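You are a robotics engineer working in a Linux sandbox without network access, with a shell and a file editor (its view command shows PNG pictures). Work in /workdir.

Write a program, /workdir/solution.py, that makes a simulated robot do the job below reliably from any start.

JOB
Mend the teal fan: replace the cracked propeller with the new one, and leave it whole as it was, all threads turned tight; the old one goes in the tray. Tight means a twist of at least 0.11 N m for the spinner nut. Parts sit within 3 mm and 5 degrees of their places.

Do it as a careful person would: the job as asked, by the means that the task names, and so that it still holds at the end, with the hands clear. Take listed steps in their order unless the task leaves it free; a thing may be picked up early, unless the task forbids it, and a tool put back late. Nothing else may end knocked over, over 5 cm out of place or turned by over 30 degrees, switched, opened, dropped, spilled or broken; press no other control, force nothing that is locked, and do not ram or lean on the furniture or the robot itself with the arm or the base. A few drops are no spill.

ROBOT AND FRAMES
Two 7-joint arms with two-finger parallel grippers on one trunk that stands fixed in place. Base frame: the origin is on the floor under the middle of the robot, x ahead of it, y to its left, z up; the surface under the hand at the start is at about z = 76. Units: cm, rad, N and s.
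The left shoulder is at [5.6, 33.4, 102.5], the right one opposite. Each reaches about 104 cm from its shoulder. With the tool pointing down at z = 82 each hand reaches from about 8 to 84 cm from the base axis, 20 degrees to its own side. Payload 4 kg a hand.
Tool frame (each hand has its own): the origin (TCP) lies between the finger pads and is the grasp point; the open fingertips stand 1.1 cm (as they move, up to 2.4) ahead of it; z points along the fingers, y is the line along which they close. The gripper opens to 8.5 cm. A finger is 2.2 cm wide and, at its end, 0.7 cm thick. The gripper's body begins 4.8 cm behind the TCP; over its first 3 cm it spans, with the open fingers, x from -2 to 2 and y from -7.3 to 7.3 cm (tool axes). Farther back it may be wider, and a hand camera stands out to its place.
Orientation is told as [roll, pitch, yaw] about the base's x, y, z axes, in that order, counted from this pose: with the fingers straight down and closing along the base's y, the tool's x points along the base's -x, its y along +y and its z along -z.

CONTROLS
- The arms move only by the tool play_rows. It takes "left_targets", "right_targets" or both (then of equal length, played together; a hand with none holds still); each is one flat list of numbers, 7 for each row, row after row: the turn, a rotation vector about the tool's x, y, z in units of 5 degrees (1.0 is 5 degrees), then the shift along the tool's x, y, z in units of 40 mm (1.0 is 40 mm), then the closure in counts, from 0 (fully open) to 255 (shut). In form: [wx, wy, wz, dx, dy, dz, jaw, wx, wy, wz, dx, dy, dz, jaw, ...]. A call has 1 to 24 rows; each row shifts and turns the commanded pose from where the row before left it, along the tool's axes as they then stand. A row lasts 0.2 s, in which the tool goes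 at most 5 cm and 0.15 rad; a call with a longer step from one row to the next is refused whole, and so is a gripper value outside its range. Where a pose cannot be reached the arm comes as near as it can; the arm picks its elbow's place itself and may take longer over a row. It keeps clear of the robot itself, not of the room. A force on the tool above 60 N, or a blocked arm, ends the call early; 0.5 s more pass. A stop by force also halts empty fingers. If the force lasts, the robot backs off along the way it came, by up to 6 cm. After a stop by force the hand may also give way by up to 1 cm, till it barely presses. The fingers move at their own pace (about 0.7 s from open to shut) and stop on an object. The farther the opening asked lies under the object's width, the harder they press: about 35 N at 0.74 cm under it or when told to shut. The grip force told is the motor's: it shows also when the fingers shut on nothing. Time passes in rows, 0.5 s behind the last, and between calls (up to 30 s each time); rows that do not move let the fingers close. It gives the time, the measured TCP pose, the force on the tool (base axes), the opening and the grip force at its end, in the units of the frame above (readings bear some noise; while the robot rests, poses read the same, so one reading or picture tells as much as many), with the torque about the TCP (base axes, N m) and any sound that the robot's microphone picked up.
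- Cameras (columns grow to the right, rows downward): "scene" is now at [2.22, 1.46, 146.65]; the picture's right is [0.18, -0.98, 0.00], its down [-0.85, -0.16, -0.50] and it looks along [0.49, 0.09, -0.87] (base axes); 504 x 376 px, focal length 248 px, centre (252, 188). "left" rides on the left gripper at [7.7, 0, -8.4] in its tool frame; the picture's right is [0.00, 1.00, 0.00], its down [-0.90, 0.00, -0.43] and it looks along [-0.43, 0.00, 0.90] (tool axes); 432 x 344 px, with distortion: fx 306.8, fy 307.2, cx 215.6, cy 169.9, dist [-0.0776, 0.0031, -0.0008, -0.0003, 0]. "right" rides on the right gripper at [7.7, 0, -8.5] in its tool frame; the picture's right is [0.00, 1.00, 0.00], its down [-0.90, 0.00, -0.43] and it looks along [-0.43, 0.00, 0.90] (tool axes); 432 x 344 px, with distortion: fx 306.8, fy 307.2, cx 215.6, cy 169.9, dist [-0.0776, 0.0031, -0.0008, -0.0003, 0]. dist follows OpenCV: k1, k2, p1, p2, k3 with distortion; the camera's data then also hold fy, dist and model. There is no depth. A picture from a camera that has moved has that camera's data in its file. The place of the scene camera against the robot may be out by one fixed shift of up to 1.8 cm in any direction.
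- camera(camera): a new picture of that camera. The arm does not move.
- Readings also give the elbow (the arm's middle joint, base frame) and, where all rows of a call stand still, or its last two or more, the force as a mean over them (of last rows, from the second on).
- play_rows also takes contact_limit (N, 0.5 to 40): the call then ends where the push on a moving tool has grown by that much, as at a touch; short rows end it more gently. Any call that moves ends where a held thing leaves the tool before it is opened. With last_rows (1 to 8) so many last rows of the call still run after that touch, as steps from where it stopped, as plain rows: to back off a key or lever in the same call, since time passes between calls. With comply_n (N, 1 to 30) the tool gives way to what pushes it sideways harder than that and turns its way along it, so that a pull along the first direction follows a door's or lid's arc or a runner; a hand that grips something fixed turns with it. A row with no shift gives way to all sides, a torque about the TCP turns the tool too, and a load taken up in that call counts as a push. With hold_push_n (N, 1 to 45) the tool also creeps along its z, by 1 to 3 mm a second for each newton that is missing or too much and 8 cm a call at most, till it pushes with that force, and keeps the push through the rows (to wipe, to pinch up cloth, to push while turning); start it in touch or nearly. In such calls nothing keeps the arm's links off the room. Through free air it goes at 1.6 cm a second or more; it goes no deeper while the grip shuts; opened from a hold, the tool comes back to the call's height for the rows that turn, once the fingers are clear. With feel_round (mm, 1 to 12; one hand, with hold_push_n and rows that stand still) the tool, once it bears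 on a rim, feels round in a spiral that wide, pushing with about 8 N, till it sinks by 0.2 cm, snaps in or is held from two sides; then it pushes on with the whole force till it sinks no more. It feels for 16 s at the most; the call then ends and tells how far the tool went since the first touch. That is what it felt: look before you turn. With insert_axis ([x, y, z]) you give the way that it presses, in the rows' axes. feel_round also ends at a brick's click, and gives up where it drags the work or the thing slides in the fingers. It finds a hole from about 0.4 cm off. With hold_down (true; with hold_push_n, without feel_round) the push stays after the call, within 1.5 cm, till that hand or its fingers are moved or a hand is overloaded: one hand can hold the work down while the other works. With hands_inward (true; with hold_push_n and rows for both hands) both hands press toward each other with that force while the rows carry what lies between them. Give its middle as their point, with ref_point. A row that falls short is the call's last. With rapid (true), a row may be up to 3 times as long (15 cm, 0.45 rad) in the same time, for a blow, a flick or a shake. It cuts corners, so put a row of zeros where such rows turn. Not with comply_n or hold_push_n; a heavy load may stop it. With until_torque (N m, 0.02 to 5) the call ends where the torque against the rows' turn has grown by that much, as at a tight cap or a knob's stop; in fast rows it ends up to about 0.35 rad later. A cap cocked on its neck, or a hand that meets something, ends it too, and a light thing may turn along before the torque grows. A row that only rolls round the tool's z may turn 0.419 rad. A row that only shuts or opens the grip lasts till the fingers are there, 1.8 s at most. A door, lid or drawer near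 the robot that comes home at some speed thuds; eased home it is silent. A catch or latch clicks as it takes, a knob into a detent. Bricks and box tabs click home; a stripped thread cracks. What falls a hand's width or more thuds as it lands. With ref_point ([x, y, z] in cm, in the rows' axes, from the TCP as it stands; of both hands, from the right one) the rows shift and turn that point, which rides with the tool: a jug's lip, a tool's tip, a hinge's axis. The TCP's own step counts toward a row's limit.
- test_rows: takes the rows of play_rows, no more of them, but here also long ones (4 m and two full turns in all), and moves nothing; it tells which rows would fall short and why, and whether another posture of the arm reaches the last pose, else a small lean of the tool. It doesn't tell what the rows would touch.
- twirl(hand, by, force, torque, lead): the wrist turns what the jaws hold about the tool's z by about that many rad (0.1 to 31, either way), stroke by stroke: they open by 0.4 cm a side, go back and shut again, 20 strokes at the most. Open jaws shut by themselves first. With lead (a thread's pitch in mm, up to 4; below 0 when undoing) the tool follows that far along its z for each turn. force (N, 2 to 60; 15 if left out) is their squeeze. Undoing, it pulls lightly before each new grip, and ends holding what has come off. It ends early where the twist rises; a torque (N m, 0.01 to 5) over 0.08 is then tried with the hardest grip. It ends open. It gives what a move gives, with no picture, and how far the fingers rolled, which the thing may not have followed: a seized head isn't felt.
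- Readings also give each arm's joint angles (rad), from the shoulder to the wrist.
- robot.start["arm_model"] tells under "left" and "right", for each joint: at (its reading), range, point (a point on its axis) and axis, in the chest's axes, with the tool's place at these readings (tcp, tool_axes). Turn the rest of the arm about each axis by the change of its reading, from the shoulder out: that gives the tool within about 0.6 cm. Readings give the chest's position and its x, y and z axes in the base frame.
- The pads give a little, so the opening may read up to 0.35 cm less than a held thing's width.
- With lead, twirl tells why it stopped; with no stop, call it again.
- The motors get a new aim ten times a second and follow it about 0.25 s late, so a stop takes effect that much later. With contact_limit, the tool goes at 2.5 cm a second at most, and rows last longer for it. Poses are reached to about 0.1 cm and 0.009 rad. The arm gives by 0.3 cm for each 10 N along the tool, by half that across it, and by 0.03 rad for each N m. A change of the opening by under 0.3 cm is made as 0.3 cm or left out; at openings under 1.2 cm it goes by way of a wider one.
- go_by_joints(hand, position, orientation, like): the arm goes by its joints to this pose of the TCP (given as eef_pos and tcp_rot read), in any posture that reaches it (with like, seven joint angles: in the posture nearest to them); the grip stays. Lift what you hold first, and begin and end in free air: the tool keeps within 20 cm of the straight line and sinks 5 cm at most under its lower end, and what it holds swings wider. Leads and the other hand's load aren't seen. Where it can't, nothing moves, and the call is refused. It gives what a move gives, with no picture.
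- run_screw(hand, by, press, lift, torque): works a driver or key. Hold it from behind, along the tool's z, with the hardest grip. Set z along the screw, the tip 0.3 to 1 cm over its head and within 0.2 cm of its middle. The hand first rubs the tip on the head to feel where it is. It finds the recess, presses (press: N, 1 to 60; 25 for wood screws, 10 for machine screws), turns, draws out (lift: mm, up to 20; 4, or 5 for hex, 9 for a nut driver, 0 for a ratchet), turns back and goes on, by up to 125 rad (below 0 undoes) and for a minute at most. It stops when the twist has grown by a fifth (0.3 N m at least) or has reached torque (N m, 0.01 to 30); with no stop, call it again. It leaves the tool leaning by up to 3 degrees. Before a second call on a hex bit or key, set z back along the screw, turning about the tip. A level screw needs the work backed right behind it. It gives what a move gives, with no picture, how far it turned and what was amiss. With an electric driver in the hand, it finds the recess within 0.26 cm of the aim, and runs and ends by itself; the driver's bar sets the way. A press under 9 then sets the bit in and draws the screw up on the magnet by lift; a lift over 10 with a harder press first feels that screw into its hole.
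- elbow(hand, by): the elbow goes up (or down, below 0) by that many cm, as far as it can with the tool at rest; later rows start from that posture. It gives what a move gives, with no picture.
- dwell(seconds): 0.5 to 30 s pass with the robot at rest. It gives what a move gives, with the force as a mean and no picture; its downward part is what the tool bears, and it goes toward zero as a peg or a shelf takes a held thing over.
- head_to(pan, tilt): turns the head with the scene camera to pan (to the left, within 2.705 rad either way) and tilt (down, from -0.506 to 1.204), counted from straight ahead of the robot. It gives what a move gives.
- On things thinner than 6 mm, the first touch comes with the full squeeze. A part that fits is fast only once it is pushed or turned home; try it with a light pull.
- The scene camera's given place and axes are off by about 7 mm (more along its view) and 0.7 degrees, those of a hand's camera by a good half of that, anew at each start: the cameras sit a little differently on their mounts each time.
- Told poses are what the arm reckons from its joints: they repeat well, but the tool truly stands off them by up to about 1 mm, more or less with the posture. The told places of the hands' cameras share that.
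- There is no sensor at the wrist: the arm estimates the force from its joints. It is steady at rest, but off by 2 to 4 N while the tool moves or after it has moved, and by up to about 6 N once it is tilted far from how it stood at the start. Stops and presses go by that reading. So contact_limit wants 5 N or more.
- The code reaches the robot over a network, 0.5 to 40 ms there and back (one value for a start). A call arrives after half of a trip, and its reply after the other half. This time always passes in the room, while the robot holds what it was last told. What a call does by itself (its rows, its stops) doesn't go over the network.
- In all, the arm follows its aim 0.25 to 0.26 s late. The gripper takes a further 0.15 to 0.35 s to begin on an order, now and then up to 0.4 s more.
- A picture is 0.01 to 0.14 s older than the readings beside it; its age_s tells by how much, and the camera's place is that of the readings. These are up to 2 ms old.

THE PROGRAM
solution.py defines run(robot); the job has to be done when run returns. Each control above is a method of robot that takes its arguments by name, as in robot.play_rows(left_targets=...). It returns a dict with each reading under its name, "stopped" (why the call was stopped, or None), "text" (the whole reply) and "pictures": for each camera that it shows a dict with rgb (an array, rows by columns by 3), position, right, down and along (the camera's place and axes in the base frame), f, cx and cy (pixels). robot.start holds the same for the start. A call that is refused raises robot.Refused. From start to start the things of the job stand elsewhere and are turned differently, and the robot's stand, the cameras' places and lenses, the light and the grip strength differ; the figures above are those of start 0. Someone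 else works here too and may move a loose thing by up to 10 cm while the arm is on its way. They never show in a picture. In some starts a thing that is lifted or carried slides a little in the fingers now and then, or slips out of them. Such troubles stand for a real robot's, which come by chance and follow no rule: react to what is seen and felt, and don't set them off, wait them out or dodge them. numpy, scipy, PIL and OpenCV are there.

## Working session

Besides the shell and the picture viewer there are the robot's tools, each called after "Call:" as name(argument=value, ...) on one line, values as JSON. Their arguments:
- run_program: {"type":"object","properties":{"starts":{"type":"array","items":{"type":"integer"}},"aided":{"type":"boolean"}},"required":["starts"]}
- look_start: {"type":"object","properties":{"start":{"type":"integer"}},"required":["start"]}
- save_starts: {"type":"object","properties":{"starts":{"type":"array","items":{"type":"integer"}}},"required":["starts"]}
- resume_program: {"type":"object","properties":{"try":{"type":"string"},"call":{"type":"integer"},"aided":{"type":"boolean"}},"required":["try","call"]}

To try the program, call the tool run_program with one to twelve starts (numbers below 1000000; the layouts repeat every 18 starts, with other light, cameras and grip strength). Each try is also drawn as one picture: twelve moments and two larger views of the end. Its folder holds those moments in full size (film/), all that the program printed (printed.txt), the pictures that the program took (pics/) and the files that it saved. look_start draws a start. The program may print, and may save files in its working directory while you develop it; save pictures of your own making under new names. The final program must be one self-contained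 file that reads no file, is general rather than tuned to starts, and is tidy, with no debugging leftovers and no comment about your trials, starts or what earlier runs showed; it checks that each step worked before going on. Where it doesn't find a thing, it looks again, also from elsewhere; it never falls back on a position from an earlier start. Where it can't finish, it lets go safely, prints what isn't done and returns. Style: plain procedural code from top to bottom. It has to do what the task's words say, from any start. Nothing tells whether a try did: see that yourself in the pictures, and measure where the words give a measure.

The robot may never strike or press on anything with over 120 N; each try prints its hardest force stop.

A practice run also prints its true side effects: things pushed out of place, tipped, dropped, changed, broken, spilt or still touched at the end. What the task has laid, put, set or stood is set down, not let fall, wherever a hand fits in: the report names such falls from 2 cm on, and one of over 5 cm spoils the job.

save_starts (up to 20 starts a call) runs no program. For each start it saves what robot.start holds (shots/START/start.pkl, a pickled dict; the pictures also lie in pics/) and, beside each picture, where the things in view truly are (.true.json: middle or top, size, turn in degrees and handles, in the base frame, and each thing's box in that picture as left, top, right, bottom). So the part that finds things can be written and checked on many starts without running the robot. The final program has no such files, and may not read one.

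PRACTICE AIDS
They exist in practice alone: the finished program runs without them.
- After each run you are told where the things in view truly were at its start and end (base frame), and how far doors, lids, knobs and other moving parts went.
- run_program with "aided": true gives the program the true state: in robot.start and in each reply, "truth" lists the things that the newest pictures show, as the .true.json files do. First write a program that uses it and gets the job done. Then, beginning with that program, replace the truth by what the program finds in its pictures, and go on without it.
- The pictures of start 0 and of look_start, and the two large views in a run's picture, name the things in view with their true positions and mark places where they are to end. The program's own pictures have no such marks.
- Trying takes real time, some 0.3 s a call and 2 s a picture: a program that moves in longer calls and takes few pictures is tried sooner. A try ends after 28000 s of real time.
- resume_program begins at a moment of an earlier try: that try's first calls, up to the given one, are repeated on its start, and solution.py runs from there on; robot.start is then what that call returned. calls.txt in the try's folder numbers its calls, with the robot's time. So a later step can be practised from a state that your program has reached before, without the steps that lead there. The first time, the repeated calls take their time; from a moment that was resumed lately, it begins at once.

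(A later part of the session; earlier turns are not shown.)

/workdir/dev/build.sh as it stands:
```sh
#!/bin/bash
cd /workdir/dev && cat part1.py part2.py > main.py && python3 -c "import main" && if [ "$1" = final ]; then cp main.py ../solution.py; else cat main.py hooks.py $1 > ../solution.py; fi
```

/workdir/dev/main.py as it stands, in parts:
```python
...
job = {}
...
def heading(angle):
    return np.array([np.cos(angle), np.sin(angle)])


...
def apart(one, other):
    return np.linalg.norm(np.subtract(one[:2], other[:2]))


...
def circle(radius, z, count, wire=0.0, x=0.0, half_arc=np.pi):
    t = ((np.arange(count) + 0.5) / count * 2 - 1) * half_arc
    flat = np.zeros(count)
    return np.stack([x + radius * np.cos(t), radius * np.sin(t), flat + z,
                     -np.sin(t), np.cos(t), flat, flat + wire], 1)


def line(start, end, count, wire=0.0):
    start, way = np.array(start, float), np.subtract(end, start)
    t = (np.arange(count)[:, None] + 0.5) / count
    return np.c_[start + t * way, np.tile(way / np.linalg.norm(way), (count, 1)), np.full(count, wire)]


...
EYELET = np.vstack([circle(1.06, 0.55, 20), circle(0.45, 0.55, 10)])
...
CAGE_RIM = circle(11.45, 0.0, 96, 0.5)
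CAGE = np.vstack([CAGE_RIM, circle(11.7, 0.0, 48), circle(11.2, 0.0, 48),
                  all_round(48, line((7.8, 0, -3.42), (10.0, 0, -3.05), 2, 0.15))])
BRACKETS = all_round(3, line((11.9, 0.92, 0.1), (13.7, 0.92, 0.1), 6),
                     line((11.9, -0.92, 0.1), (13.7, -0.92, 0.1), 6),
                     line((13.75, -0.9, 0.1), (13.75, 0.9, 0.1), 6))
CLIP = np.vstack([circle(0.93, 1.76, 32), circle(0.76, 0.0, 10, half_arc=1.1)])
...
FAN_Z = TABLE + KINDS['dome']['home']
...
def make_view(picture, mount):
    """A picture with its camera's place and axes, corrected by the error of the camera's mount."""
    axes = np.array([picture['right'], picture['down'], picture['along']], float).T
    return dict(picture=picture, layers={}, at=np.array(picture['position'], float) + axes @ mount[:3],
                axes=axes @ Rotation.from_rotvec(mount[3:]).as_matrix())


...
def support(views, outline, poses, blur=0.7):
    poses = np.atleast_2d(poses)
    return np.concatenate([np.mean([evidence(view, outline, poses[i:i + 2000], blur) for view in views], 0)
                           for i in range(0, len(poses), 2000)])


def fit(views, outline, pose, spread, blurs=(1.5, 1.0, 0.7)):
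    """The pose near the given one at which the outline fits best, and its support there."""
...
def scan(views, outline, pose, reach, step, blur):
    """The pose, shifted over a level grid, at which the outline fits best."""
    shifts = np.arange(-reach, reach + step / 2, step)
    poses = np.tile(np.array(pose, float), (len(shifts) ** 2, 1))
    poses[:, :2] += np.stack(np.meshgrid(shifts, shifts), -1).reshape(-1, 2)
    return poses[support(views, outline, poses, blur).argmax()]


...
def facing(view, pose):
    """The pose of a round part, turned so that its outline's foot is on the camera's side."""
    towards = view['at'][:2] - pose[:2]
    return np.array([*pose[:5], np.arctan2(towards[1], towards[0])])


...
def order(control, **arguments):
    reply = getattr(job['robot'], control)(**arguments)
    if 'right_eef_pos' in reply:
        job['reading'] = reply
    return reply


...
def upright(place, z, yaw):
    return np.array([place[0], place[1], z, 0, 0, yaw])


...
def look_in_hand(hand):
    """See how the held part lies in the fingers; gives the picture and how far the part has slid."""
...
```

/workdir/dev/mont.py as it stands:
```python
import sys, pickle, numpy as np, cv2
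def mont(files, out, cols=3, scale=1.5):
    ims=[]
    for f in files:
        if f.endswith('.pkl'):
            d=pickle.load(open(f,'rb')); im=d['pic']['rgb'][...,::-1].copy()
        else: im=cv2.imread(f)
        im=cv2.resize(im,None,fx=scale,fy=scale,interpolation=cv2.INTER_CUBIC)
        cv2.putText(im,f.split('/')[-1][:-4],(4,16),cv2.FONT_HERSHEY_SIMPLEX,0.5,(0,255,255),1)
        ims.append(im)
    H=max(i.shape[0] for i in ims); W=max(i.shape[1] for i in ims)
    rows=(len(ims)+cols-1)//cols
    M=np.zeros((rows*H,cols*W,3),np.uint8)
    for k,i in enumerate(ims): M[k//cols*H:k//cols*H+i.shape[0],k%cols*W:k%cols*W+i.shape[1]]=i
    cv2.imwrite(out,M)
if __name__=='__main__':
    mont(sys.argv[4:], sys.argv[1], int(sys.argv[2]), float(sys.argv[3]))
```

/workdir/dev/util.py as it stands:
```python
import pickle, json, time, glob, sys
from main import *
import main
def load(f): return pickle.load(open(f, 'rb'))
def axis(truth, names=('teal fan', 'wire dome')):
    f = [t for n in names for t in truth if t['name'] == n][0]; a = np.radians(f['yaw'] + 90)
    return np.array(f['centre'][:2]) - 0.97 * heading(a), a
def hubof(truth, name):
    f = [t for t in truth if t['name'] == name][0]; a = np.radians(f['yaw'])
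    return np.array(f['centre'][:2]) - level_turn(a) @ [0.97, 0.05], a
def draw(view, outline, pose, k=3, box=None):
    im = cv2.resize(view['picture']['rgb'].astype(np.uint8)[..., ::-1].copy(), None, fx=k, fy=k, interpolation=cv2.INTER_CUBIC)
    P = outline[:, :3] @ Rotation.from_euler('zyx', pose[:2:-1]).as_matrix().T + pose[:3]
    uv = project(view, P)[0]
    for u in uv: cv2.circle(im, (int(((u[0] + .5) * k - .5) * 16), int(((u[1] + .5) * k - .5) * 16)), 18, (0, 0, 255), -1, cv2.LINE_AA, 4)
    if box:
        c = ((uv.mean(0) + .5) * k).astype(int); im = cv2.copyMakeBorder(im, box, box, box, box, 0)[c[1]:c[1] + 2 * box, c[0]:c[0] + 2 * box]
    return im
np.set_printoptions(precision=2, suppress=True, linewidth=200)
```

View /workdir/v/a.png

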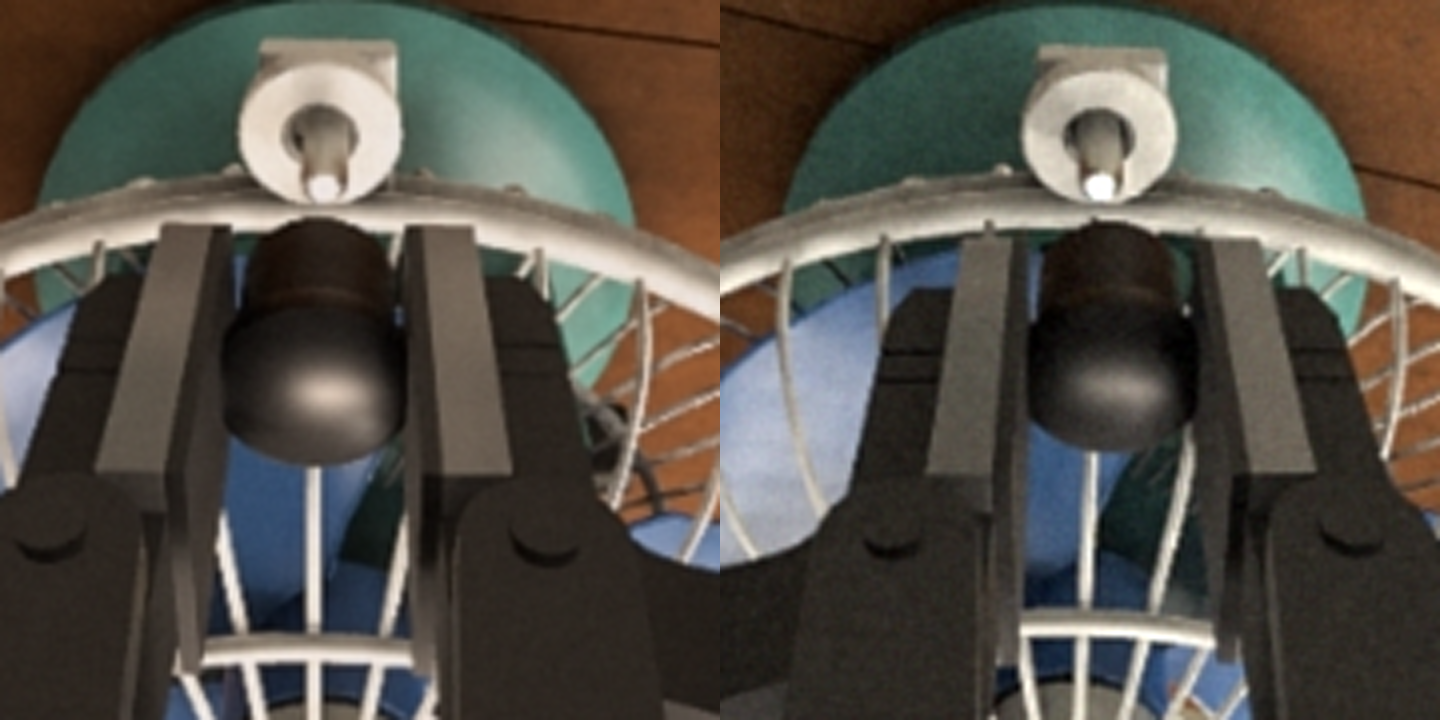

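View /workdir/v/b.png

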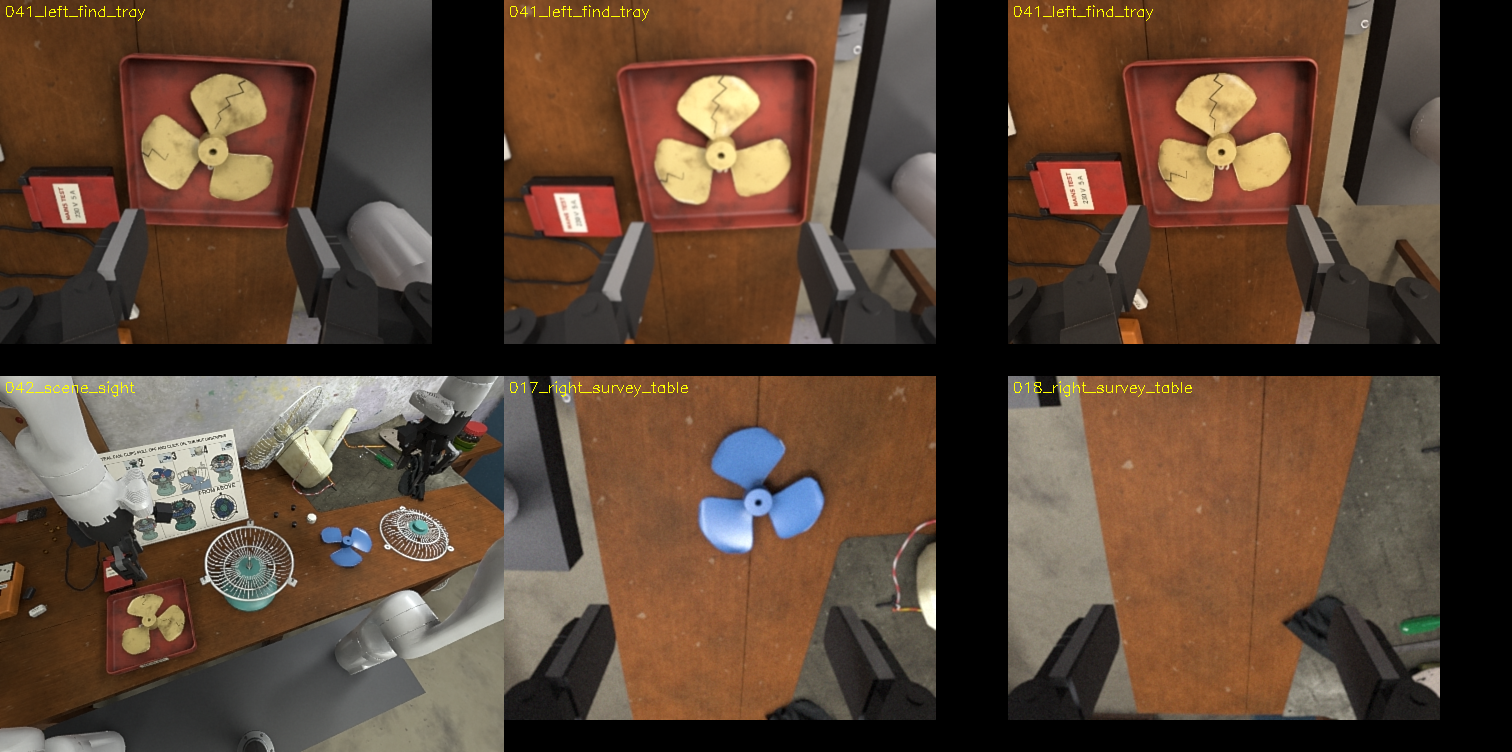

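```bash
cd /workdir/dev; cat > t4.py <<'E'
from util import *
ims=[]
for f in ['runs/017_start0/075_right_look_in_hand.pkl','runs/017_start5/066_right_look_in_hand.pkl']:
    d=load('/workdir/'+f); v=make_view(d['pic'],d['mount']); fan=d['fan']
    post=upright(fan[:2]+12.7*heading(fan[5]),93.6,0)
    e=scan([v],EYELET,upright(post,FAN_Z,0),.6,.05,1.0); e,s=fit([v],EYELET,e,[.03,.03,0,0,0,0],(1.0,.7))
    print('model',post[:2],'eyelet',e[:2],s,'tool',d['r']['right_eef_pos'])
    for rt in (.13,.16,.19):
      for rs in (.22,.25,.28):
        POST=np.vstack([circle(rt,0,12),line((0,rs,-.25),(0,rs,-1.0),5),line((0,-rs,-.25),(0,-rs,-1.0),5)])
        p=scan([v],POST,facing(v,upright(e,93.6,0)),.4,.03,0.7); p,s=fit([v],POST,p,[.02,.02,0,0,0,0],(.7,))
        print(rt,rs,p[:2],round(s,2))
    POST=np.vstack([circle(.16,0,12),line((0,.25,-.25),(0,.25,-1.0),5),line((0,-.25,-.25),(0,-.25,-1.0),5)])
    p=scan([v],POST,facing(v,upright(e,93.6,0)),.4,.03,0.7); p,s=fit([v],POST,p,[.02,.02,0,0,0,0],(.7,))
    ims.append(draw(v,POST,p,8,250)); ims.append(draw(v,EYELET,e,8,250))
    c=np.array(d['r']['right_eef_pos']); cp=upright(c,c[2]-2.8,0)
    cp=scan([v],CLIP,facing(v,cp),.8,.05,1.0); cp,s=fit([v],CLIP,cp,[.03,.03,0,0,0,0],(1.0,.7)); print('clip',cp[:3],s)
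    ims.append(draw(v,CLIP,cp,8,250))
cv2.imwrite('/workdir/v/a.png',np.vstack([np.hstack(ims[:3]),np.hstack(ims[3:])]))
E
python3 t4.py
cat > x1.py <<'E'

def run(robot):
    job.update(robot=robot, reading=robot.start, held={'left':None,'right':None}, jaw={'left':0.,'right':255.})
    def rows(dz, n=1, jaw=255):
        r = order('play_rows', right_targets=[0,0,0,0,0,-dz/4/n,jaw]*n+[0,0,0,0,0,0,jaw]*3)
        print(r['t'], r['right_eef_pos'], r['right_tcp_rot'], r['right_wrist_force'], r['right_moment'], r['right_width'])
        return r
    rows(0)
    rows(0.6,3)
    rows(0,3,130)
    rows(0.4,2,130)
    rows(0,6,255)
    for i in range(16):
        r=rows(0.1 if i<10 else 0.3)
        if 'pop' in r['text']: break
    r=order('camera',camera='right')
    print([ (t['name'],t.get('centre'),t.get('tilt')) for t in r['truth']])
E
./build.sh x1.py
```

```text
model [51.57  5.09] eyelet [51.61  5.12] 0.779587005270699 tool [51.56, 5.08, 98.25]
0.13 0.22 [51.34  5.56] 0.69
0.13 0.25 [51.57  5.02] 0.7
0.13 0.28 [51.59  5.02] 0.72
0.16 0.22 [51.57  4.98] 0.7
0.16 0.25 [51.57  5.02] 0.73
0.16 0.28 [51.58  5.02] 0.75
0.19 0.22 [51.58  4.95] 0.71
0.19 0.25 [51.57  5.02] 0.73
0.19 0.28 [51.59  5.02] 0.75
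clip [51.53  5.02 95.45] 0.715137419876752
model [59.21 -4.9 ] eyelet [59.23 -4.94] 0.8041020360116029 tool [59.19, -5.03, 98.38]
0.13 0.22 [58.88 -5.11] 0.71
0.13 0.25 [58.89 -5.12] 0.7
0.13 0.28 [59.22 -4.93] 0.74
0.16 0.22 [59.23 -4.98] 0.71
0.16 0.25 [59.2  -4.94] 0.74
0.16 0.28 [59.22 -4.93] 0.78
0.19 0.22 [59.2  -5.02] 0.74
0.19 0.25 [59.2  -4.94] 0.75
0.19 0.28 [59.22 -4.92] 0.79
clip [59.22 -5.02 95.58] 0.6961088566599761
```

View /workdir/v/a.png

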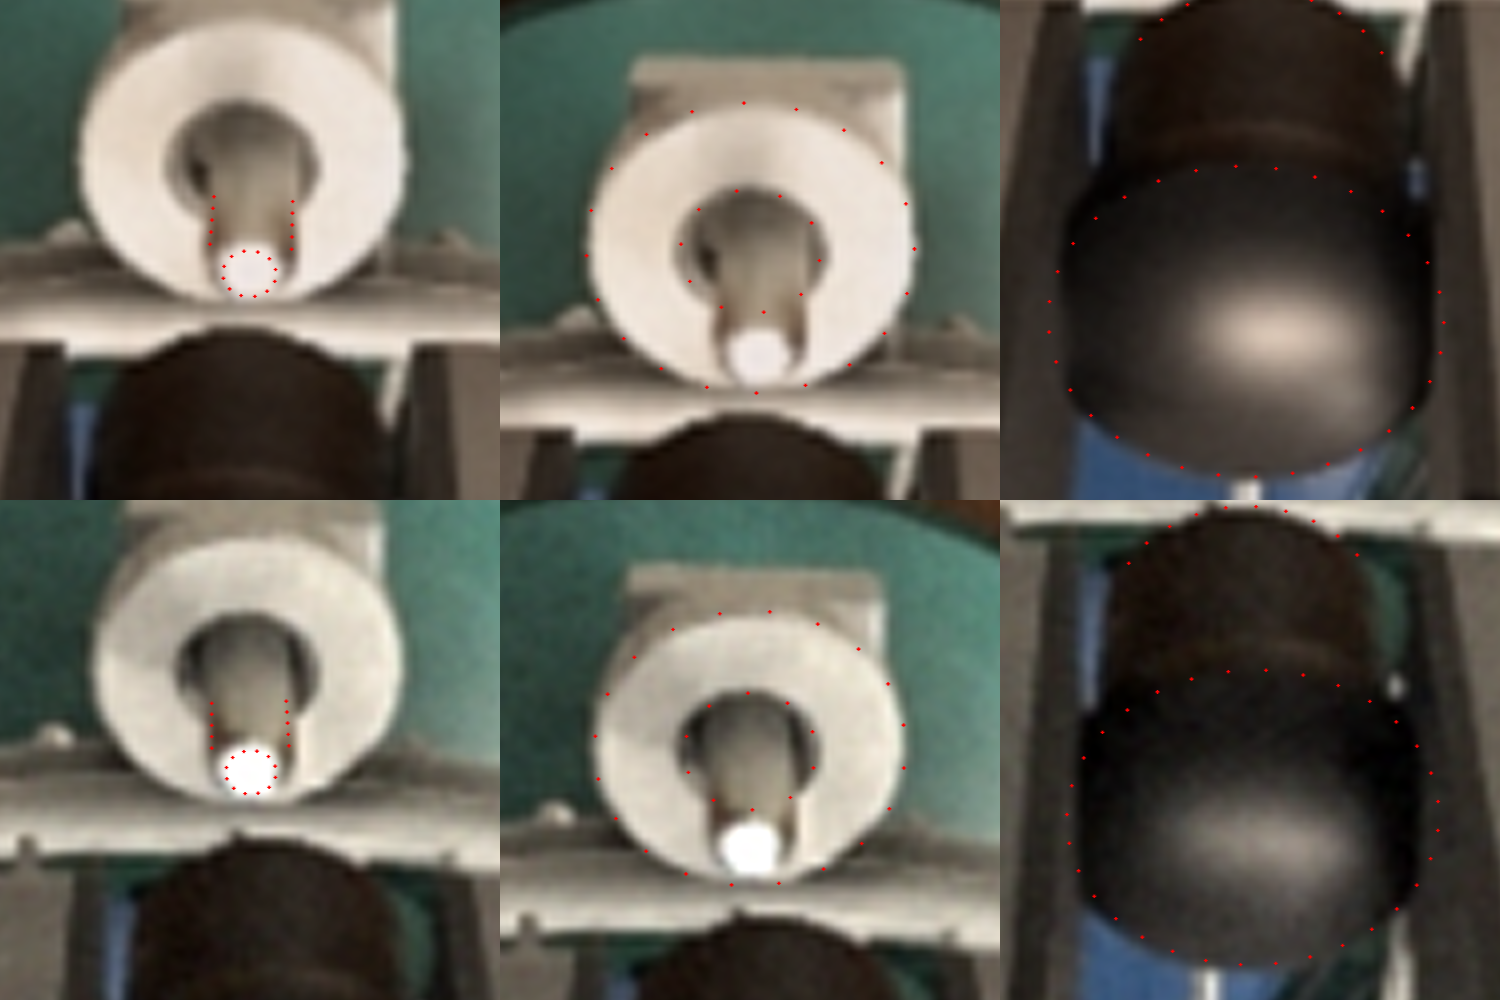

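Call:
resume_program(try="017_start5", call=272, aided=true)

```text
start 5: the program ran to its end; ended at 923 s after 22 calls; force stops 0; side effects: sf guard is still touched; picture: runs/018_start5/film.png
truly, at the start (base frame, cm): teal fan middle [47.7, -7.7, 84.8], turned -74.0 degrees; new propeller middle [47.5, -39.1, 77.5], turned 40.0 degrees; wire dome middle [47.8, -7.7, 94.5], turned -74.0 degrees; spinner nut middle [46.8, -8.0, 93.4], turned -74.0 degrees; push-on clip middle [37.7, 0.9, 93.3], turned -74.0 degrees; push-on clip middle [43.7, -20.3, 93.3], turned -74.0 degrees; cracked propeller middle [47.1, -8.9, 90.7], turned -74.0 degrees; tray top [41.1, 22.2, 76.4], turned -91.0 degrees; tray middle [41.1, 22.2, 77.7], turned -91.0 degrees; test block lid middle [62.2, 30.0, 79.0], turned to -0.0 degrees (shut 0.0, open 100.0); quick-connect test block middle [63.0, 30.0, 78.1], turned -90.0 degrees
truly, at the end (base frame, cm): teal fan middle [48.3, -7.6, 85.8], turned -76.0 degrees; new propeller middle [47.4, -7.3, 91.7], turned 42.0 degrees; wire dome middle [47.3, -7.8, 95.5], turned -76.0 degrees; spinner nut middle [46.4, -8.0, 94.2], turned 114.0 degrees; push-on clip middle [58.7, -5.1, 95.7], turned -74.0 degrees; push-on clip middle [59.5, -49.3, 76.9], turned -74.0 degrees; cracked propeller middle [41.5, 21.4, 77.9], turned -74.0 degrees; tray top [41.1, 22.2, 76.4], turned -91.0 degrees; teal fan leaflet middle [81.9, 0.6, 89.3], turned -90.0 degrees; tray middle [41.1, 22.2, 77.7], turned -91.0 degrees; test block lid middle [62.2, 30.0, 79.0], turned to -0.0 degrees (shut 0.0, open 100.0); new white capacitor middle [58.1, 53.7, 76.9], turned -70.0 degrees; quick-connect test block middle [63.0, 30.0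, 78.1], turned -90.0 degrees; new black capacitor middle [65.3, 56.9, 76.9], turned -20.0 degrees
truly, parts that move: test block lid turns from 0 (shut) to 100 (open) degrees: -0 at the start, -0 to -0 on the way, -0 at the end; fan head turns from 0 (shut) to 35 (open) degrees: 0.1 at the start, 0.1 to 0.1 on the way, 0.1 at the end; fan rotor turns from 0 (shut) to 360 (open) degrees: -0 at the start, -0 to -0 on the way, -0 at the end
] [0.04, -0.42, -0.09] 1.82
896.0 [59.19, -4.96, 95.14] [-0.009, 0.016, -2.868] [-2.2, -0.2, -2.4] [-0.04, -0.36, -0.07] 4.16
897.5 [59.26, -4.92, 93.99] [-0.005, 0.003, -2.868] [-0.2, 0.1, -1.3] [-0.08, -0.04, -0.02] 4.16
900.4 [59.26, -4.92, 94.0] [-0.005, 0.003, -2.868] [0.0, 0.3, -1.2] [-0.18, -0.06, 0.01] 2.08
901.8 [59.26, -4.93, 94.04] [-0.005, 0.005, -2.868] [0.2, 0.2, -1.8] [-0.07, -0.01, 0.01] 2.08
903.9 [59.26, -4.93, 94.04] [-0.005, 0.003, -2.868] [0.3, 0.5, -5.0] [-0.08, -0.02, -0.02] 2.08
905.2 [59.24, -4.94, 94.07] [-0.005, 0.003, -2.868] [-1.1, 0.0, -7.8] [-0.09, -0.03, -0.01] 2.08
906.5 [59.17, -4.96, 94.17] [-0.005, 0.002, -2.868] [-2.0, -0.6, -9.3] [-0.06, 0.11, -0.01] 2.08
907.9 [59.15, -4.99, 94.22] [-0.005, 0.0, -2.868] [-2.7, -1.1, -11.5] [0.02, 0.14, -0.06] 2.08
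909.2 [59.11, -4.98, 94.32] [-0.006, -0.004, -2.868] [-2.4, -1.3, -11.7] [0.06, 0.23, -0.06] 2.08
910.5 [59.14, -4.92, 94.38] [-0.004, -0.004, -2.868] [-2.7, -1.6, -11.9] [0.07, 0.12, -0.02] 2.08
911.8 [59.13, -4.95, 94.41] [-0.004, -0.004, -2.868] [-2.7, -1.3, -12.1] [0.06, 0.1, -0.04] 2.08
913.2 [59.11, -4.98, 94.55] [-0.004, -0.004, -2.868] [-2.5, -0.3, -11.4] [-0.08, 0.18, -0.07] 2.08
914.5 [59.14, -4.94, 94.68] [-0.002, -0.005, -2.866] [-1.4, -0.4, -11.3] [-0.15, 0.23, -0.05] 2.08
915.8 [59.11, -4.98, 94.91] [-0.003, -0.007, -2.867] [-2.9, -0.9, -11.5] [-0.1, 0.11, -0.03] 2.08
917.2 [59.01, -4.94, 95.14] [-0.002, -0.007, -2.866] [-4.0, -1.6, -12.8] [-0.1, 0.01, 0.01] 2.08
918.5 [59.09, -4.94, 95.57] [-0.003, -0.005, -2.868] [-3.0, -1.5, -11.7] [-0.06, 0.05, -0.13] 2.08
919.8 [59.03, -4.97, 95.72] [-0.004, -0.009, -2.868] [-3.9, -2.4, -13.7] [0.0, 0.1, -0.18] 2.08
921.2 [59.14, -4.96, 96.14] [-0.003, -0.003, -2.868] [-2.0, -1.2, -12.4] [-0.05, -0.01, -0.15] 2.08
922.5 [59.15, -4.97, 96.47] [-0.003, -0.005, -2.868] [-3.3, -1.9, -12.6] [0.03, -0.05, -0.11] 2.08
[('teal fan', [48.3, -7.6, 85.8], 7), ('new propeller', [47.4, -7.3, 91.7], 7), ('wire dome', [47.3, -7.8, 95.5], 7), ('spinner nut', [46.4, -8.0, 94.2], 7), ('push-on clip', [58.7, -5.1, 95.7], 7), ('push-on clip', [59.5, -49.3, 76.9], 0), ('push-on clip', [63.0, -38.8, 76.9], 0), ('cracked propeller', [41.5, 21.4, 77.9], 0), ('tray', None, None), ('teal fan leaflet', [81.9, 0.6, 89.3], 0), ('tray', [41.1, 22.2, 77.7], 0), ('test block lid', [62.2, 30.0, 79.0], None), ('new white capacitor', [58.1, 53.7, 76.9], 0), ('quick-connect test block', [63.0, 30.0, 78.1], 0), ('new black capacitor', [65.3, 56.9, 76.9], 0)]
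```

```bash
cd /workdir; head -5 runs/018_start5/printed.txt; grep -l "snap" runs/*/printed.txt | head -20; for f in $(grep -l "snap" runs/00*/printed.txt runs/01[0-6]*/printed.txt | tail -3); do echo $f; grep -B12 -A4 snap $f | cut -c1-200 | head -60; done
```

```text
891.3 [59.58, -4.8, 95.04] [-0.009, 0.023, -2.868] [-2.9, -1.8, 25.3] [0.16, -0.49, -0.02] 1.82
893.0 [59.43, -4.88, 95.09] [-0.009, 0.017, -2.868] [-3.4, -1.4, 18.2] [0.04, -0.42, -0.09] 1.82
896.0 [59.19, -4.96, 95.14] [-0.009, 0.016, -2.868] [-2.2, -0.2, -2.4] [-0.04, -0.36, -0.07] 4.16
897.5 [59.26, -4.92, 93.99] [-0.005, 0.003, -2.868] [-0.2, 0.1, -1.3] [-0.08, -0.04, -0.02] 4.16
900.4 [59.26, -4.92, 94.0] [-0.005, 0.003, -2.868] [0.0, 0.3, -1.2] [-0.18, -0.06, 0.01] 2.08
runs/010_start0/printed.txt
runs/015_start0/printed.txt
runs/016_start0/printed.txt
runs/017_start0/printed.txt
runs/017_start5/printed.txt
runs/010_start0/printed.txt
[38.84782163  3.81491527] [38.88232088  3.84658111]
grip 255 [38.92, 3.77, 93.5] [0.0, 0.0, -2.407] F [1.5, -2.6, -0.4] M [-0.21, 0.14, 0.13] w 3.78 34.6
move [38.85  3.81 94.5 ] [38.95, 3.77, 94.41] [-0.002, 0.0, -2.407] F [0.5, -3.1, -3.2] M [-0.28, -0.04, -0.09] w 3.78 34.6
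   TRUE cracked propeller [39.0, 3.0, 97.2] -80.0 0 [95.7, 98.7] 
move [ 37.8  34.9 103. ] [38.1, 25.21, 102.93] [-0.002, 0.002, -1.44] F [-0.5, 0.0, -0.7] M [-0.08, -0.12, 0.06] w 3.78 34.6 right hand out of reach, approached as far as the arm can: row 8 (row 8: jo
Traceback (most recent call last):
  File "solution.py", line 98, in run
    go([*t, 103], -1.0); snap('p_over'); show('cracked propeller')
    ~~^^^^^^^^^^^^^^^^^
  File "solution.py", line 51, in go
    def go(p, yaw=None, **k): return move(p, yaw, quiet=True, settle=2, **k)
                                     ~~~~^^^^^^^^^^^^^^^^^^^^^^^^^^^^^^^^^^^
runs/015_start0/printed.txt
   TRUE push-on clip [55.9, -23.0, 76.9] 150.0 0 [76.0, 77.9] 
   TRUE push-on clip [56.0, -15.9, 76.9] -148.0 0 [76.0, 77.9] 
push 12 [51.35, 7.22, 95.38] [-0.003, 0.002, -2.88] F [-2.5, -2.0, 12.1] M [-0.25, 0.07, 0.24] w 1.87 35.1
   TRUE teal fan [40.0, 4.2, 84.8] -75.0 0 [76.0, 93.6] 
   TRUE push-on clip [51.4, 7.3, 93.4] -138.0 0 [92.4, 94.3] 
   TRUE push-on clip [55.9, -23.0, 76.9] 150.0 0 [76.0, 77.9] 
   TRUE push-on clip [56.0, -15.9, 76.9] -148.0 0 [76.0, 77.9] 
push 16 [51.35, 7.23, 95.37] [-0.005, 0.005, -2.881] F [-2.0, -2.2, 15.5] M [-0.1, 0.09, 0.14] w 1.87 35.1
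   TRUE teal fan [40.0, 4.2, 84.8] -75.0 0 [76.0, 93.6] 
   TRUE push-on clip [51.4, 7.3, 93.4] -138.0 0 [92.4, 94.3] 
   TRUE push-on clip [55.9, -23.0, 76.9] 150.0 0 [76.0, 77.9] 
   TRUE push-on clip [56.0, -15.9, 76.9] -148.0 0 [76.0, 77.9] 
push 22 [51.4, 7.26, 95.24] [-0.007, 0.01, -2.881] F [-1.7, -2.4, 20.2] M [-0.16, -0.09, 0.1] w 1.87 34.9 heard: snap
   TRUE teal fan [40.1, 4.2, 84.8] -75.0 0 [76.0, 93.7] 
   TRUE push-on clip [51.5, 7.4, 93.3] -137.0 0 [92.3, 94.2] 
   TRUE push-on clip [55.9, -23.0, 76.9] 150.0 0 [76.0, 77.9] 
   TRUE push-on clip [56.0, -15.9, 76.9] -148.0 0 [76.0, 77.9] 
grip 130 [51.32, 7.23, 95.27] [-0.007, 0.01, -2.881] F [0.6, 1.2, 0.4] M [-0.21, 0.01, 0.17] w 4.21 0.0
move [51.4   7.26 98.  ] [51.31, 7.24, 96.45] [0.004, -0.007, -2.882] F [0.3, 0.6, -0.2] M [-0.15, -0.06, 0.08] w 4.21 0.0
Traceback (most recent call last):
  File "solution.py", line 117, in run
    grip(130); p = S['cmd'][H].copy(); go([p[0], p[1], 98]); resync(); snap(f'k{k}_done'); show('push-on clip', 'teal fan')
                                       ~~^^^^^^^^^^^^^^^^^^
  File "solution.py", line 51, in go
    def go(p, yaw=None, **k): return move(p, yaw, quiet=True, settle=2, **k)
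                                     ~~~~^^^^^^^^^^^^^^^^^^^^^^^^^^^^^^^^^^^
runs/016_start0/printed.txt
move [ 27.1 -16.   78.9] [27.09, -16.04, 78.82] [0.005, 0.005, -1.571] F [0.2, -0.2, -0.1] M [-0.05, -0.07, 0.29] w 4.21 0.0
   trim [-0.01  -0.04  -0.08   0.005  0.005 -0.001] 805.6
grip 255 [27.1, -16.04, 78.84] [0.005, 0.005, -1.571] F [0.4, -0.1, 0.2] M [-0.05, -0.06, 0.27] w 1.87 35.1
   TRUE teal fan [40.0, 4.2, 84.8] -75.0 0 [76.0, 93.6] 
   TRUE push-on clip [35.6, -8.3, 96.1] -72.0 0 [95.2, 97.1] 
   trim [-0.168 -0.071  0.06   0.005  0.005  0.003] 814.2
   trim [ 0.042  0.069 -0.03  -0.004 -0.003  0.003] 815.2
   trim [-0.018 -0.051 -0.03   0.006 -0.001 -0.006] 816.1
   trim [-0.038 -0.031  0.    -0.003  0.007  0.003] 817.0
move [35.78 -8.32 94.6 ] [35.82, -8.33, 95.29] [-0.001, 0.007, -1.829] F [0.5, -0.2, 1.5] M [-0.1, -0.03, 0.18] w 1.83 34.8 stopped in row 16 (right hand): the force on the tool changed by as much as 
   TRUE teal fan [40.0, 4.2, 84.8] -75.0 0 [76.0, 93.6] 
   TRUE push-on clip [35.8, -8.3, 93.4] -72.0 0 [92.5, 94.4] 
move [35.78 -8.32 94.  ] [35.86, -8.35, 95.17] [0.0, 0.002, -1.829] F [1.3, -0.1, 1.7] M [-0.06, 0.12, 0.17] w 1.83 35.1 heard: snap stopped in row 19 (right hand): the force on the tool changed by as
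   TRUE teal fan [40.0, 4.2, 84.8] -75.0 0 [76.0, 93.6] 
   TRUE push-on clip [35.8, -8.3, 93.3] -72.0 0 [92.3, 94.2] 
grip 130 [35.77, -8.31, 95.19] [0.0, 0.0, -1.829] F [0.9, -0.9, 0.0] M [0.12, 0.17, 0.12] w 4.21 0.1
up4 [35.77, -8.3, 99.2] [0.0, 0.0, -1.829] F [0.2, 0.7, -0.5] M [-0.19, 0.08, 0.01] w 4.21 0.0
--
   TRUE push-on clip [30.1, 13.0, 95.9] -165.0 1 [94.9, 96.8] 
   trim [-0.003  0.096 -0.2    0.002 -0.005 -0.004] 861.7
   trim [-0.023 -0.024  0.02  -0.003  0.002  0.005] 862.6
   trim [-0.023 -0.014  0.    -0.003  0.002 -0.004] 863.6
   trim [ 0.027  0.096  0.02   0.001 -0.005 -0.004] 864.5
move [30.38 13.03 94.6 ] [30.39, 13.12, 96.4] [0.001, -0.005, -0.789] F [0.5, -0.2, 0.6] M [-0.04, -0.07, 0.16] w 1.83 34.9 stopped in row 8 (right hand): the force on the tool changed by as much as w
   TRUE teal fan [40.0, 4.2, 84.8] -75.0 0 [76.0, 93.6] 
   TRUE push-on clip [30.4, 13.1, 94.4] -165.0 1 [93.5, 95.4] 
feel [30.05, 12.85, 95.32] [0.009, -0.004, -0.789] F [1.3, 0.1, 1.2] M [-0.02, 0.08, 0.21] w 1.83 34.6 the right tool went since the first touch: [-0.35, -0.26, -1.05] stopped in row 2 (right hand): i
872.1
   TRUE teal fan [40.0, 4.2, 84.8] -75.0 0 [76.0, 93.6] 
   TRUE push-on clip [30.0, 12.9, 93.4] -165.0 0 [92.4, 94.4] 
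push [30.08, 12.93, 95.17] [0.016, -0.004, -0.789] F [-0.8, -4.7, 18.9] M [-0.18, 0.08, 0.13] w 1.83 35.1 heard: snap
   TRUE teal fan [39.9, 4.2, 84.8] -75.0 0 [76.0, 93.7] 
   TRUE push-on clip [30.0, 13.0, 93.3] -165.0 0 [92.3, 94.2] 
grip 130 [30.13, 12.96, 95.19] [0.014, -0.005, -0.789] F [-0.2, 0.3, 0.8] M [-0.09, -0.14, 0.11] w 4.21 0.1
up4 [30.04, 12.84, 98.01] [0.014, -0.005, -0.789] F [0.7, 0.6, -0.4] M [-0.05, 0.11, -0.02] w 4.21 0.0
--
move [ 56.  -15.9  78.9] [55.95, -15.83, 78.87] [0.0, 0.004, -1.572] F [0.3, -0.1, 0.4] M [-0.06, -0.06, 0.19] w 4.21 0.1
   trim [-0.05   0.07  -0.03   0.     0.004 -0.002] 900.5
grip 255 [55.95, -15.83, 78.91] [0.002, 0.004, -1.572] F [0.3, 0.0, 0.6] M [-0.08, -0.07, 0.18] w 1.83 34.0
   TRUE teal fan [39.9, 4.2, 84.8] -75.0 0 [76.0, 93.6] 
   TRUE push-on clip [51.2, 7.2, 96.1] 138.0 1 [95.1, 97.1] 
   trim [-0.017 -0.057  0.12  -0.005  0.     0.004] 910.7
   trim [ 0.013  0.053 -0.02   0.002 -0.005 -0.005] 911.6
   trim [-0.047 -0.037  0.01   0.     0.007  0.004] 912.6
   trim [ 0.103 -0.037 -0.09   0.002 -0.005 -0.005] 913.5
move [51.23  7.49 94.6 ] [51.32, 7.46, 96.39] [0.002, -0.005, -2.885] F [0.1, 0.3, 0.5] M [-0.16, 0.08, 0.22] w 1.83 34.6 stopped in row 8 (right hand): the force on the tool changed by as much as was
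   TRUE teal fan [39.9, 4.2, 84.8] -75.0 0 [76.0, 93.6] 
   TRUE push-on clip [51.1, 7.5, 94.5] 137.0 1 [93.5, 95.4] 
feel [51.52, 7.06, 95.24] [0.002, 0.002, -2.885] F [1.2, 0.7, 1.1] M [-0.15, 0.21, 0.16] w 1.83 34.7 the right tool went since the first touch: [0.21, -0.41, -1.17] heard: snap stopped in row 2 (right
920.6
   TRUE teal fan [40.0, 4.1, 84.8] -75.0 0 [76.0, 93.6] 
   TRUE push-on clip [51.3, 7.1, 93.3] 137.0 1 [92.3, 94.3] 
grip 130 [51.52, 7.06, 95.24] [0.002, 0.003, -2.885] F [0.8, 0.7, 0.4] M [-0.16, 0.12, 0.14] w 4.21 0.1
```

```bash
cd /workdir/dev; sed -i 's/rows(0.6,3)/rows(2.1,8)/; s/    rows(0.4,2,130)//' x1.py; ./build.sh x1.py
```

```text
(no output)
```

Call:
resume_program(try="017_start5", call=272, aided=true)

```text
start 5: the program ran to its end; ended at 921 s after 21 calls; force stops 0; side effects: sf clip is still touched; picture: runs/019_start5/film.png
truly, at the start (base frame, cm): teal fan middle [47.7, -7.7, 84.8], turned -74.0 degrees; new propeller middle [47.5, -39.1, 77.5], turned 40.0 degrees; wire dome middle [47.8, -7.7, 94.5], turned -74.0 degrees; spinner nut middle [46.8, -8.0, 93.4], turned -74.0 degrees; push-on clip middle [37.7, 0.9, 93.3], turned -74.0 degrees; push-on clip middle [43.7, -20.3, 93.3], turned -74.0 degrees; cracked propeller middle [47.1, -8.9, 90.7], turned -74.0 degrees; tray top [41.1, 22.2, 76.4], turned -91.0 degrees; tray middle [41.1, 22.2, 77.7], turned -91.0 degrees; test block lid middle [62.2, 30.0, 79.0], turned to -0.0 degrees (shut 0.0, open 100.0); quick-connect test block middle [63.0, 30.0, 78.1], turned -90.0 degrees
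truly, at the end (base frame, cm): teal fan middle [48.8, -7.5, 85.9], turned -76.0 degrees; new propeller middle [47.9, -7.3, 91.7], turned 43.0 degrees; wire dome middle [47.7, -7.8, 95.6], turned -76.0 degrees; spinner nut middle [46.9, -8.0, 94.3], turned 115.0 degrees; push-on clip middle [59.1, -5.0, 95.8], turned -73.0 degrees; cracked propeller middle [41.5, 21.4, 77.9], turned -74.0 degrees; tray top [41.1, 22.2, 76.4], turned -91.0 degrees; teal fan leaflet middle [81.9, 0.6, 89.3], turned -90.0 degrees; tray middle [41.1, 22.2, 77.7], turned -91.0 degrees; new white capacitor middle [58.1, 53.7, 76.9], turned -70.0 degrees; test block lid middle [62.2, 30.0, 79.0], turned to -0.0 degrees (shut 0.0, open 100.0); quick-connect test block middle [63.0, 30.0, 78.1], turned -90.0 degrees; meter test key middle [60.8, 65.0, 79.8], slid to -0.0 (shut 0.0, open 0.2); new black capacitor middle [65.3, 56.9, 76.9], turned -20.0 degrees
truly, parts that move: test block lid turns from 0 (shut) to 100 (open) degrees: -0 at the start, -0 to -0 on the way, -0 at the end; meter test key slides from 0 (shut) to 2 (open) mm: -0 at the start, -0 to -0 on the way, -0 at the end
.009, 0.023, -2.868] [-2.9, -1.8, 25.3] [0.16, -0.49, -0.02] 1.82
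894.0 [59.23, -4.93, 95.15] [-0.004, 0.0, -2.869] [-2.1, -1.4, -0.3] [0.21, -0.34, -0.13] 1.88
896.3 [59.2, -4.92, 95.04] [-0.004, 0.0, -2.869] [-0.7, -0.9, -2.2] [0.06, -0.16, -0.11] 4.19
899.3 [59.2, -4.92, 95.04] [-0.005, 0.0, -2.869] [-1.0, -1.2, -1.8] [0.12, -0.19, -0.11] 1.88
901.4 [59.2, -4.92, 95.04] [-0.004, 0.0, -2.869] [-0.7, -1.0, -3.8] [0.11, -0.19, -0.12] 1.88
902.7 [59.17, -4.93, 95.08] [-0.004, 0.0, -2.869] [-1.9, -1.2, -6.9] [0.09, -0.16, -0.1] 1.88
904.0 [59.2, -4.96, 95.06] [-0.005, -0.002, -2.869] [-3.5, -1.6, -8.4] [0.09, -0.16, -0.13] 1.88
905.3 [59.15, -4.97, 95.15] [-0.004, -0.002, -2.869] [-3.7, -1.6, -8.6] [0.15, -0.26, -0.13] 1.88
906.7 [59.14, -4.94, 95.18] [-0.004, -0.002, -2.869] [-4.9, -2.3, -9.8] [0.16, -0.31, -0.11] 1.88
908.0 [59.08, -4.97, 95.25] [-0.003, -0.003, -2.869] [-4.7, -2.4, -12.8] [0.21, -0.26, -0.15] 1.88
909.3 [59.14, -5.0, 95.36] [-0.003, -0.003, -2.869] [-5.4, -2.0, -13.3] [0.13, -0.31, -0.16] 1.88
910.7 [59.07, -5.01, 95.46] [-0.003, -0.003, -2.869] [-5.4, -1.8, -14.2] [0.13, -0.32, -0.12] 1.88
912.0 [59.11, -4.97, 95.63] [-0.003, -0.002, -2.869] [-4.2, -2.0, -13.7] [0.14, -0.28, -0.09] 1.88
913.3 [59.14, -4.93, 95.69] [-0.003, -0.002, -2.869] [-4.9, -2.6, -14.1] [0.18, -0.34, -0.15] 1.88
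914.7 [59.11, -4.95, 95.98] [-0.003, -0.002, -2.869] [-4.0, -1.7, -15.1] [0.15, -0.19, -0.14] 1.88
916.0 [59.03, -4.97, 96.21] [-0.003, -0.003, -2.869] [-4.8, -0.6, -15.0] [-0.09, -0.2, -0.07] 1.88
917.3 [59.14, -4.93, 96.64] [-0.003, -0.002, -2.869] [-4.4, -1.4, -12.2] [0.0, -0.26, -0.08] 1.88
918.6 [59.16, -4.97, 96.91] [-0.003, -0.002, -2.869] [-4.4, -1.3, -13.6] [0.03, -0.26, -0.16] 1.88
920.0 [59.21, -4.97, 97.24] [-0.004, 0.0, -2.869] [-4.8, -1.1, -14.2] [0.05, -0.44, -0.18] 1.88
921.3 [59.13, -4.94, 97.56] [-0.004, -0.002, -2.869] [-4.3, -1.3, -13.4] [-0.03, -0.32, -0.24] 1.88
[('teal fan', [48.8, -7.5, 85.9], 7), ('new propeller', [47.9, -7.3, 91.7], 7), ('wire dome', [47.7, -7.8, 95.6], 7), ('spinner nut', [46.9, -8.0, 94.3], 7), ('push-on clip', [59.1, -5.0, 95.8], 7), ('cracked propeller', [41.5, 21.4, 77.9], 0), ('tray', None, None), ('teal fan leaflet', [81.9, 0.6, 89.3], 0), ('tray', [41.1, 22.2, 77.7], 0), ('new white capacitor', [58.1, 53.7, 76.9], 0), ('test block lid', [62.2, 30.0, 79.0], None), ('quick-connect test block', [63.0, 30.0, 78.1], 0), ('meter test key', [60.8, 65.0, 79.8], None), ('new black capacitor', [65.3, 56.9, 76.9], 0)]
```

```bash
cd /workdir/dev; cat > t5.py <<'E'
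from util import *
for f in sorted(glob.glob('/workdir/runs/017_start*/*look_in_hand.pkl')):
    d=load(f); r=d['r']; h='left' if '_left_' in f else 'right'
    p=np.array(r[h+'_eef_pos'])
    if apart(p,d['fan'])>1 or p[2]<97.5: continue
    v=make_view(d['pic'],d['mount']); out=[]
    for o in (CAGE_RIM,CAGE,BRACKETS):
        s0=support([v],o,d['fan'])[0]
        q=scan([v],o,d['fan'],1.0,.1,1.0); s1=support([v],o,q)[0]
        q2=scan([v],o,d['fan'],10,.25,1.5); s2=support([v],o,q2)[0]
        sh=np.array([d['fan']+[a*np.cos(t),a*np.sin(t),0,0,0,0] for a in (1,2,4,7,10) for t in np.arange(12)*np.pi/6])
        out.append(f"{s0:.2f} near {q[:2]-d['fan'][:2]} {s1:.2f} far {q2[:2]-d['fan'][:2]} {s2:.2f} off {support([v],o,sh).max():.2f}")
    print(f[14:36],r[h+'_width'],' | '.join(out))
E
python3 t5.py; python3 mont.py ../v/b.png 3 1 ../runs/017_start0/{046,051,058}*.pkl ../runs/017_start5/{046,051,061}*.pkl; grep -n "out of reach" ../runs/01*/printed.txt | head -3 | cut -c1-500
```

```text
017_start0/029_right_l 4.41 0.03 near [-0.8 -0.5] 0.26 far [-0.75 -0.5 ] 0.26 off 0.24 | 0.21 near [-0.7 -0.5] 0.25 far [-4.75 -0.5 ] 0.28 off 0.23 | 0.36 near [-0.5 -0.4] 0.41 far [-4.5 -7. ] 0.38 off 0.39
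017_start0/046_right_l 3.67 0.37 near [ 0. -0.] 0.37 far [0. 0.] 0.37 off 0.12 | 0.33 near [ 0. -0.] 0.33 far [0. 0.] 0.33 off 0.13 | 0.22 near [-0.8 -0. ] 0.28 far [ 5.   -5.75] 0.34 off 0.31
017_start0/051_right_l 3.28 0.52 near [0.1 0. ] 0.51 far [0. 0.] 0.52 off 0.13 | 0.45 near [0. 0.] 0.45 far [0. 0.] 0.45 off 0.16 | 0.06 near [-1.  -0.9] 0.13 far [ 1.5  -3.75] 0.35 off 0.28
017_start0/058_right_l 4.41 0.50 near [ 0.1 -0. ] 0.50 far [-4.75 -0.5 ] 0.62 off 0.18 | 0.41 near [ 0. -0.] 0.41 far [-4.75 -0.5 ] 0.44 off 0.25 | 0.36 near [ 0.1 -0. ] 0.43 far [-5.  -1.5] 0.51 off 0.42
017_start0/064_right_l 4.41 0.51 near [ 0. -0.] 0.51 far [-4.75 -0.5 ] 0.51 off 0.17 | 0.41 near [ 0. -0.] 0.41 far [-4.75 -0.5 ] 0.40 off 0.22 | 0.43 near [0.4 0.8] 0.45 far [-5.25 -1.75] 0.47 off 0.48
017_start0/070_right_l 4.41 0.46 near [ 0. -0.] 0.46 far [0. 0.] 0.46 off 0.17 | 0.39 near [ 0. -0.] 0.39 far [0. 0.] 0.39 off 0.22 | 0.45 near [ 0.1 -0. ] 0.46 far [-5.25 -1.5 ] 0.58 off 0.48
017_start10/029_right_ 4.41 0.09 near [-0.3  0.4] 0.30 far [-0.25  0.5 ] 0.29 off 0.18 | 0.22 near [-0.3  0.5] 0.27 far [-0.25  0.5 ] 0.27 off 0.22 | 0.36 near [0.2 0. ] 0.39 far [-6.75  2.5 ] 0.45 off 0.35
017_start15/029_right_ 4.41 0.06 near [-0.6  0.3] 0.25 far [-0.5   0.25] 0.24 off 0.23 | 0.23 near [-0.5  0.3] 0.24 far [-4.75 -0.25] 0.26 off 0.24 | 0.34 near [-0.9  1. ] 0.41 far [-5.   -0.25] 0.43 off 0.37
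017_start5/029_right_l 4.39 0.07 near [-0.7  0.2] 0.30 far [-0.75  0.25] 0.28 off 0.22 | 0.25 near [-0.6  0.1] 0.28 far [-4.5 -1.5] 0.27 off 0.25 | 0.36 near [-0.3 -0.1] 0.43 far [-4.5  -2.25] 0.48 off 0.40
017_start5/046_right_l 3.8 0.42 near [ 0.  -0.1] 0.43 far [0. 0.] 0.42 off 0.13 | 0.37 near [ 0.  -0.1] 0.37 far [0. 0.] 0.37 off 0.16 | 0.34 near [ 0.1 -0.1] 0.36 far [-2.25 -3.5 ] 0.44 off 0.40
017_start5/051_right_l 3.33 0.62 near [0.1 0. ] 0.63 far [0. 0.] 0.62 off 0.17 | 0.51 near [0. 0.] 0.51 far [0. 0.] 0.51 off 0.19 | 0.24 near [ 0.6 -0.6] 0.31 far [-0.25 -3.75] 0.44 off 0.39
017_start5/061_right_l 4.39 0.51 near [ 0.  -0.1] 0.52 far [0. 0.] 0.51 off 0.18 | 0.42 near [0. 0.] 0.42 far [0. 0.] 0.42 off 0.24 | 0.44 near [ 0.1 -0.1] 0.46 far [-4.75 -3.75] 0.62 off 0.46
../runs/010_start0/printed.txt:5:move [ 37.8  34.9 103. ] [38.1, 25.21, 102.93] [-0.002, 0.002, -1.44] F [-0.5, 0.0, -0.7] M [-0.08, -0.12, 0.06] w 3.78 34.6 right hand out of reach, approached as far as the arm can: row 8 (row 8: joint 4 at its end (1 is at the shoulder); short by 1.3 cm and 0.052 rad)
```

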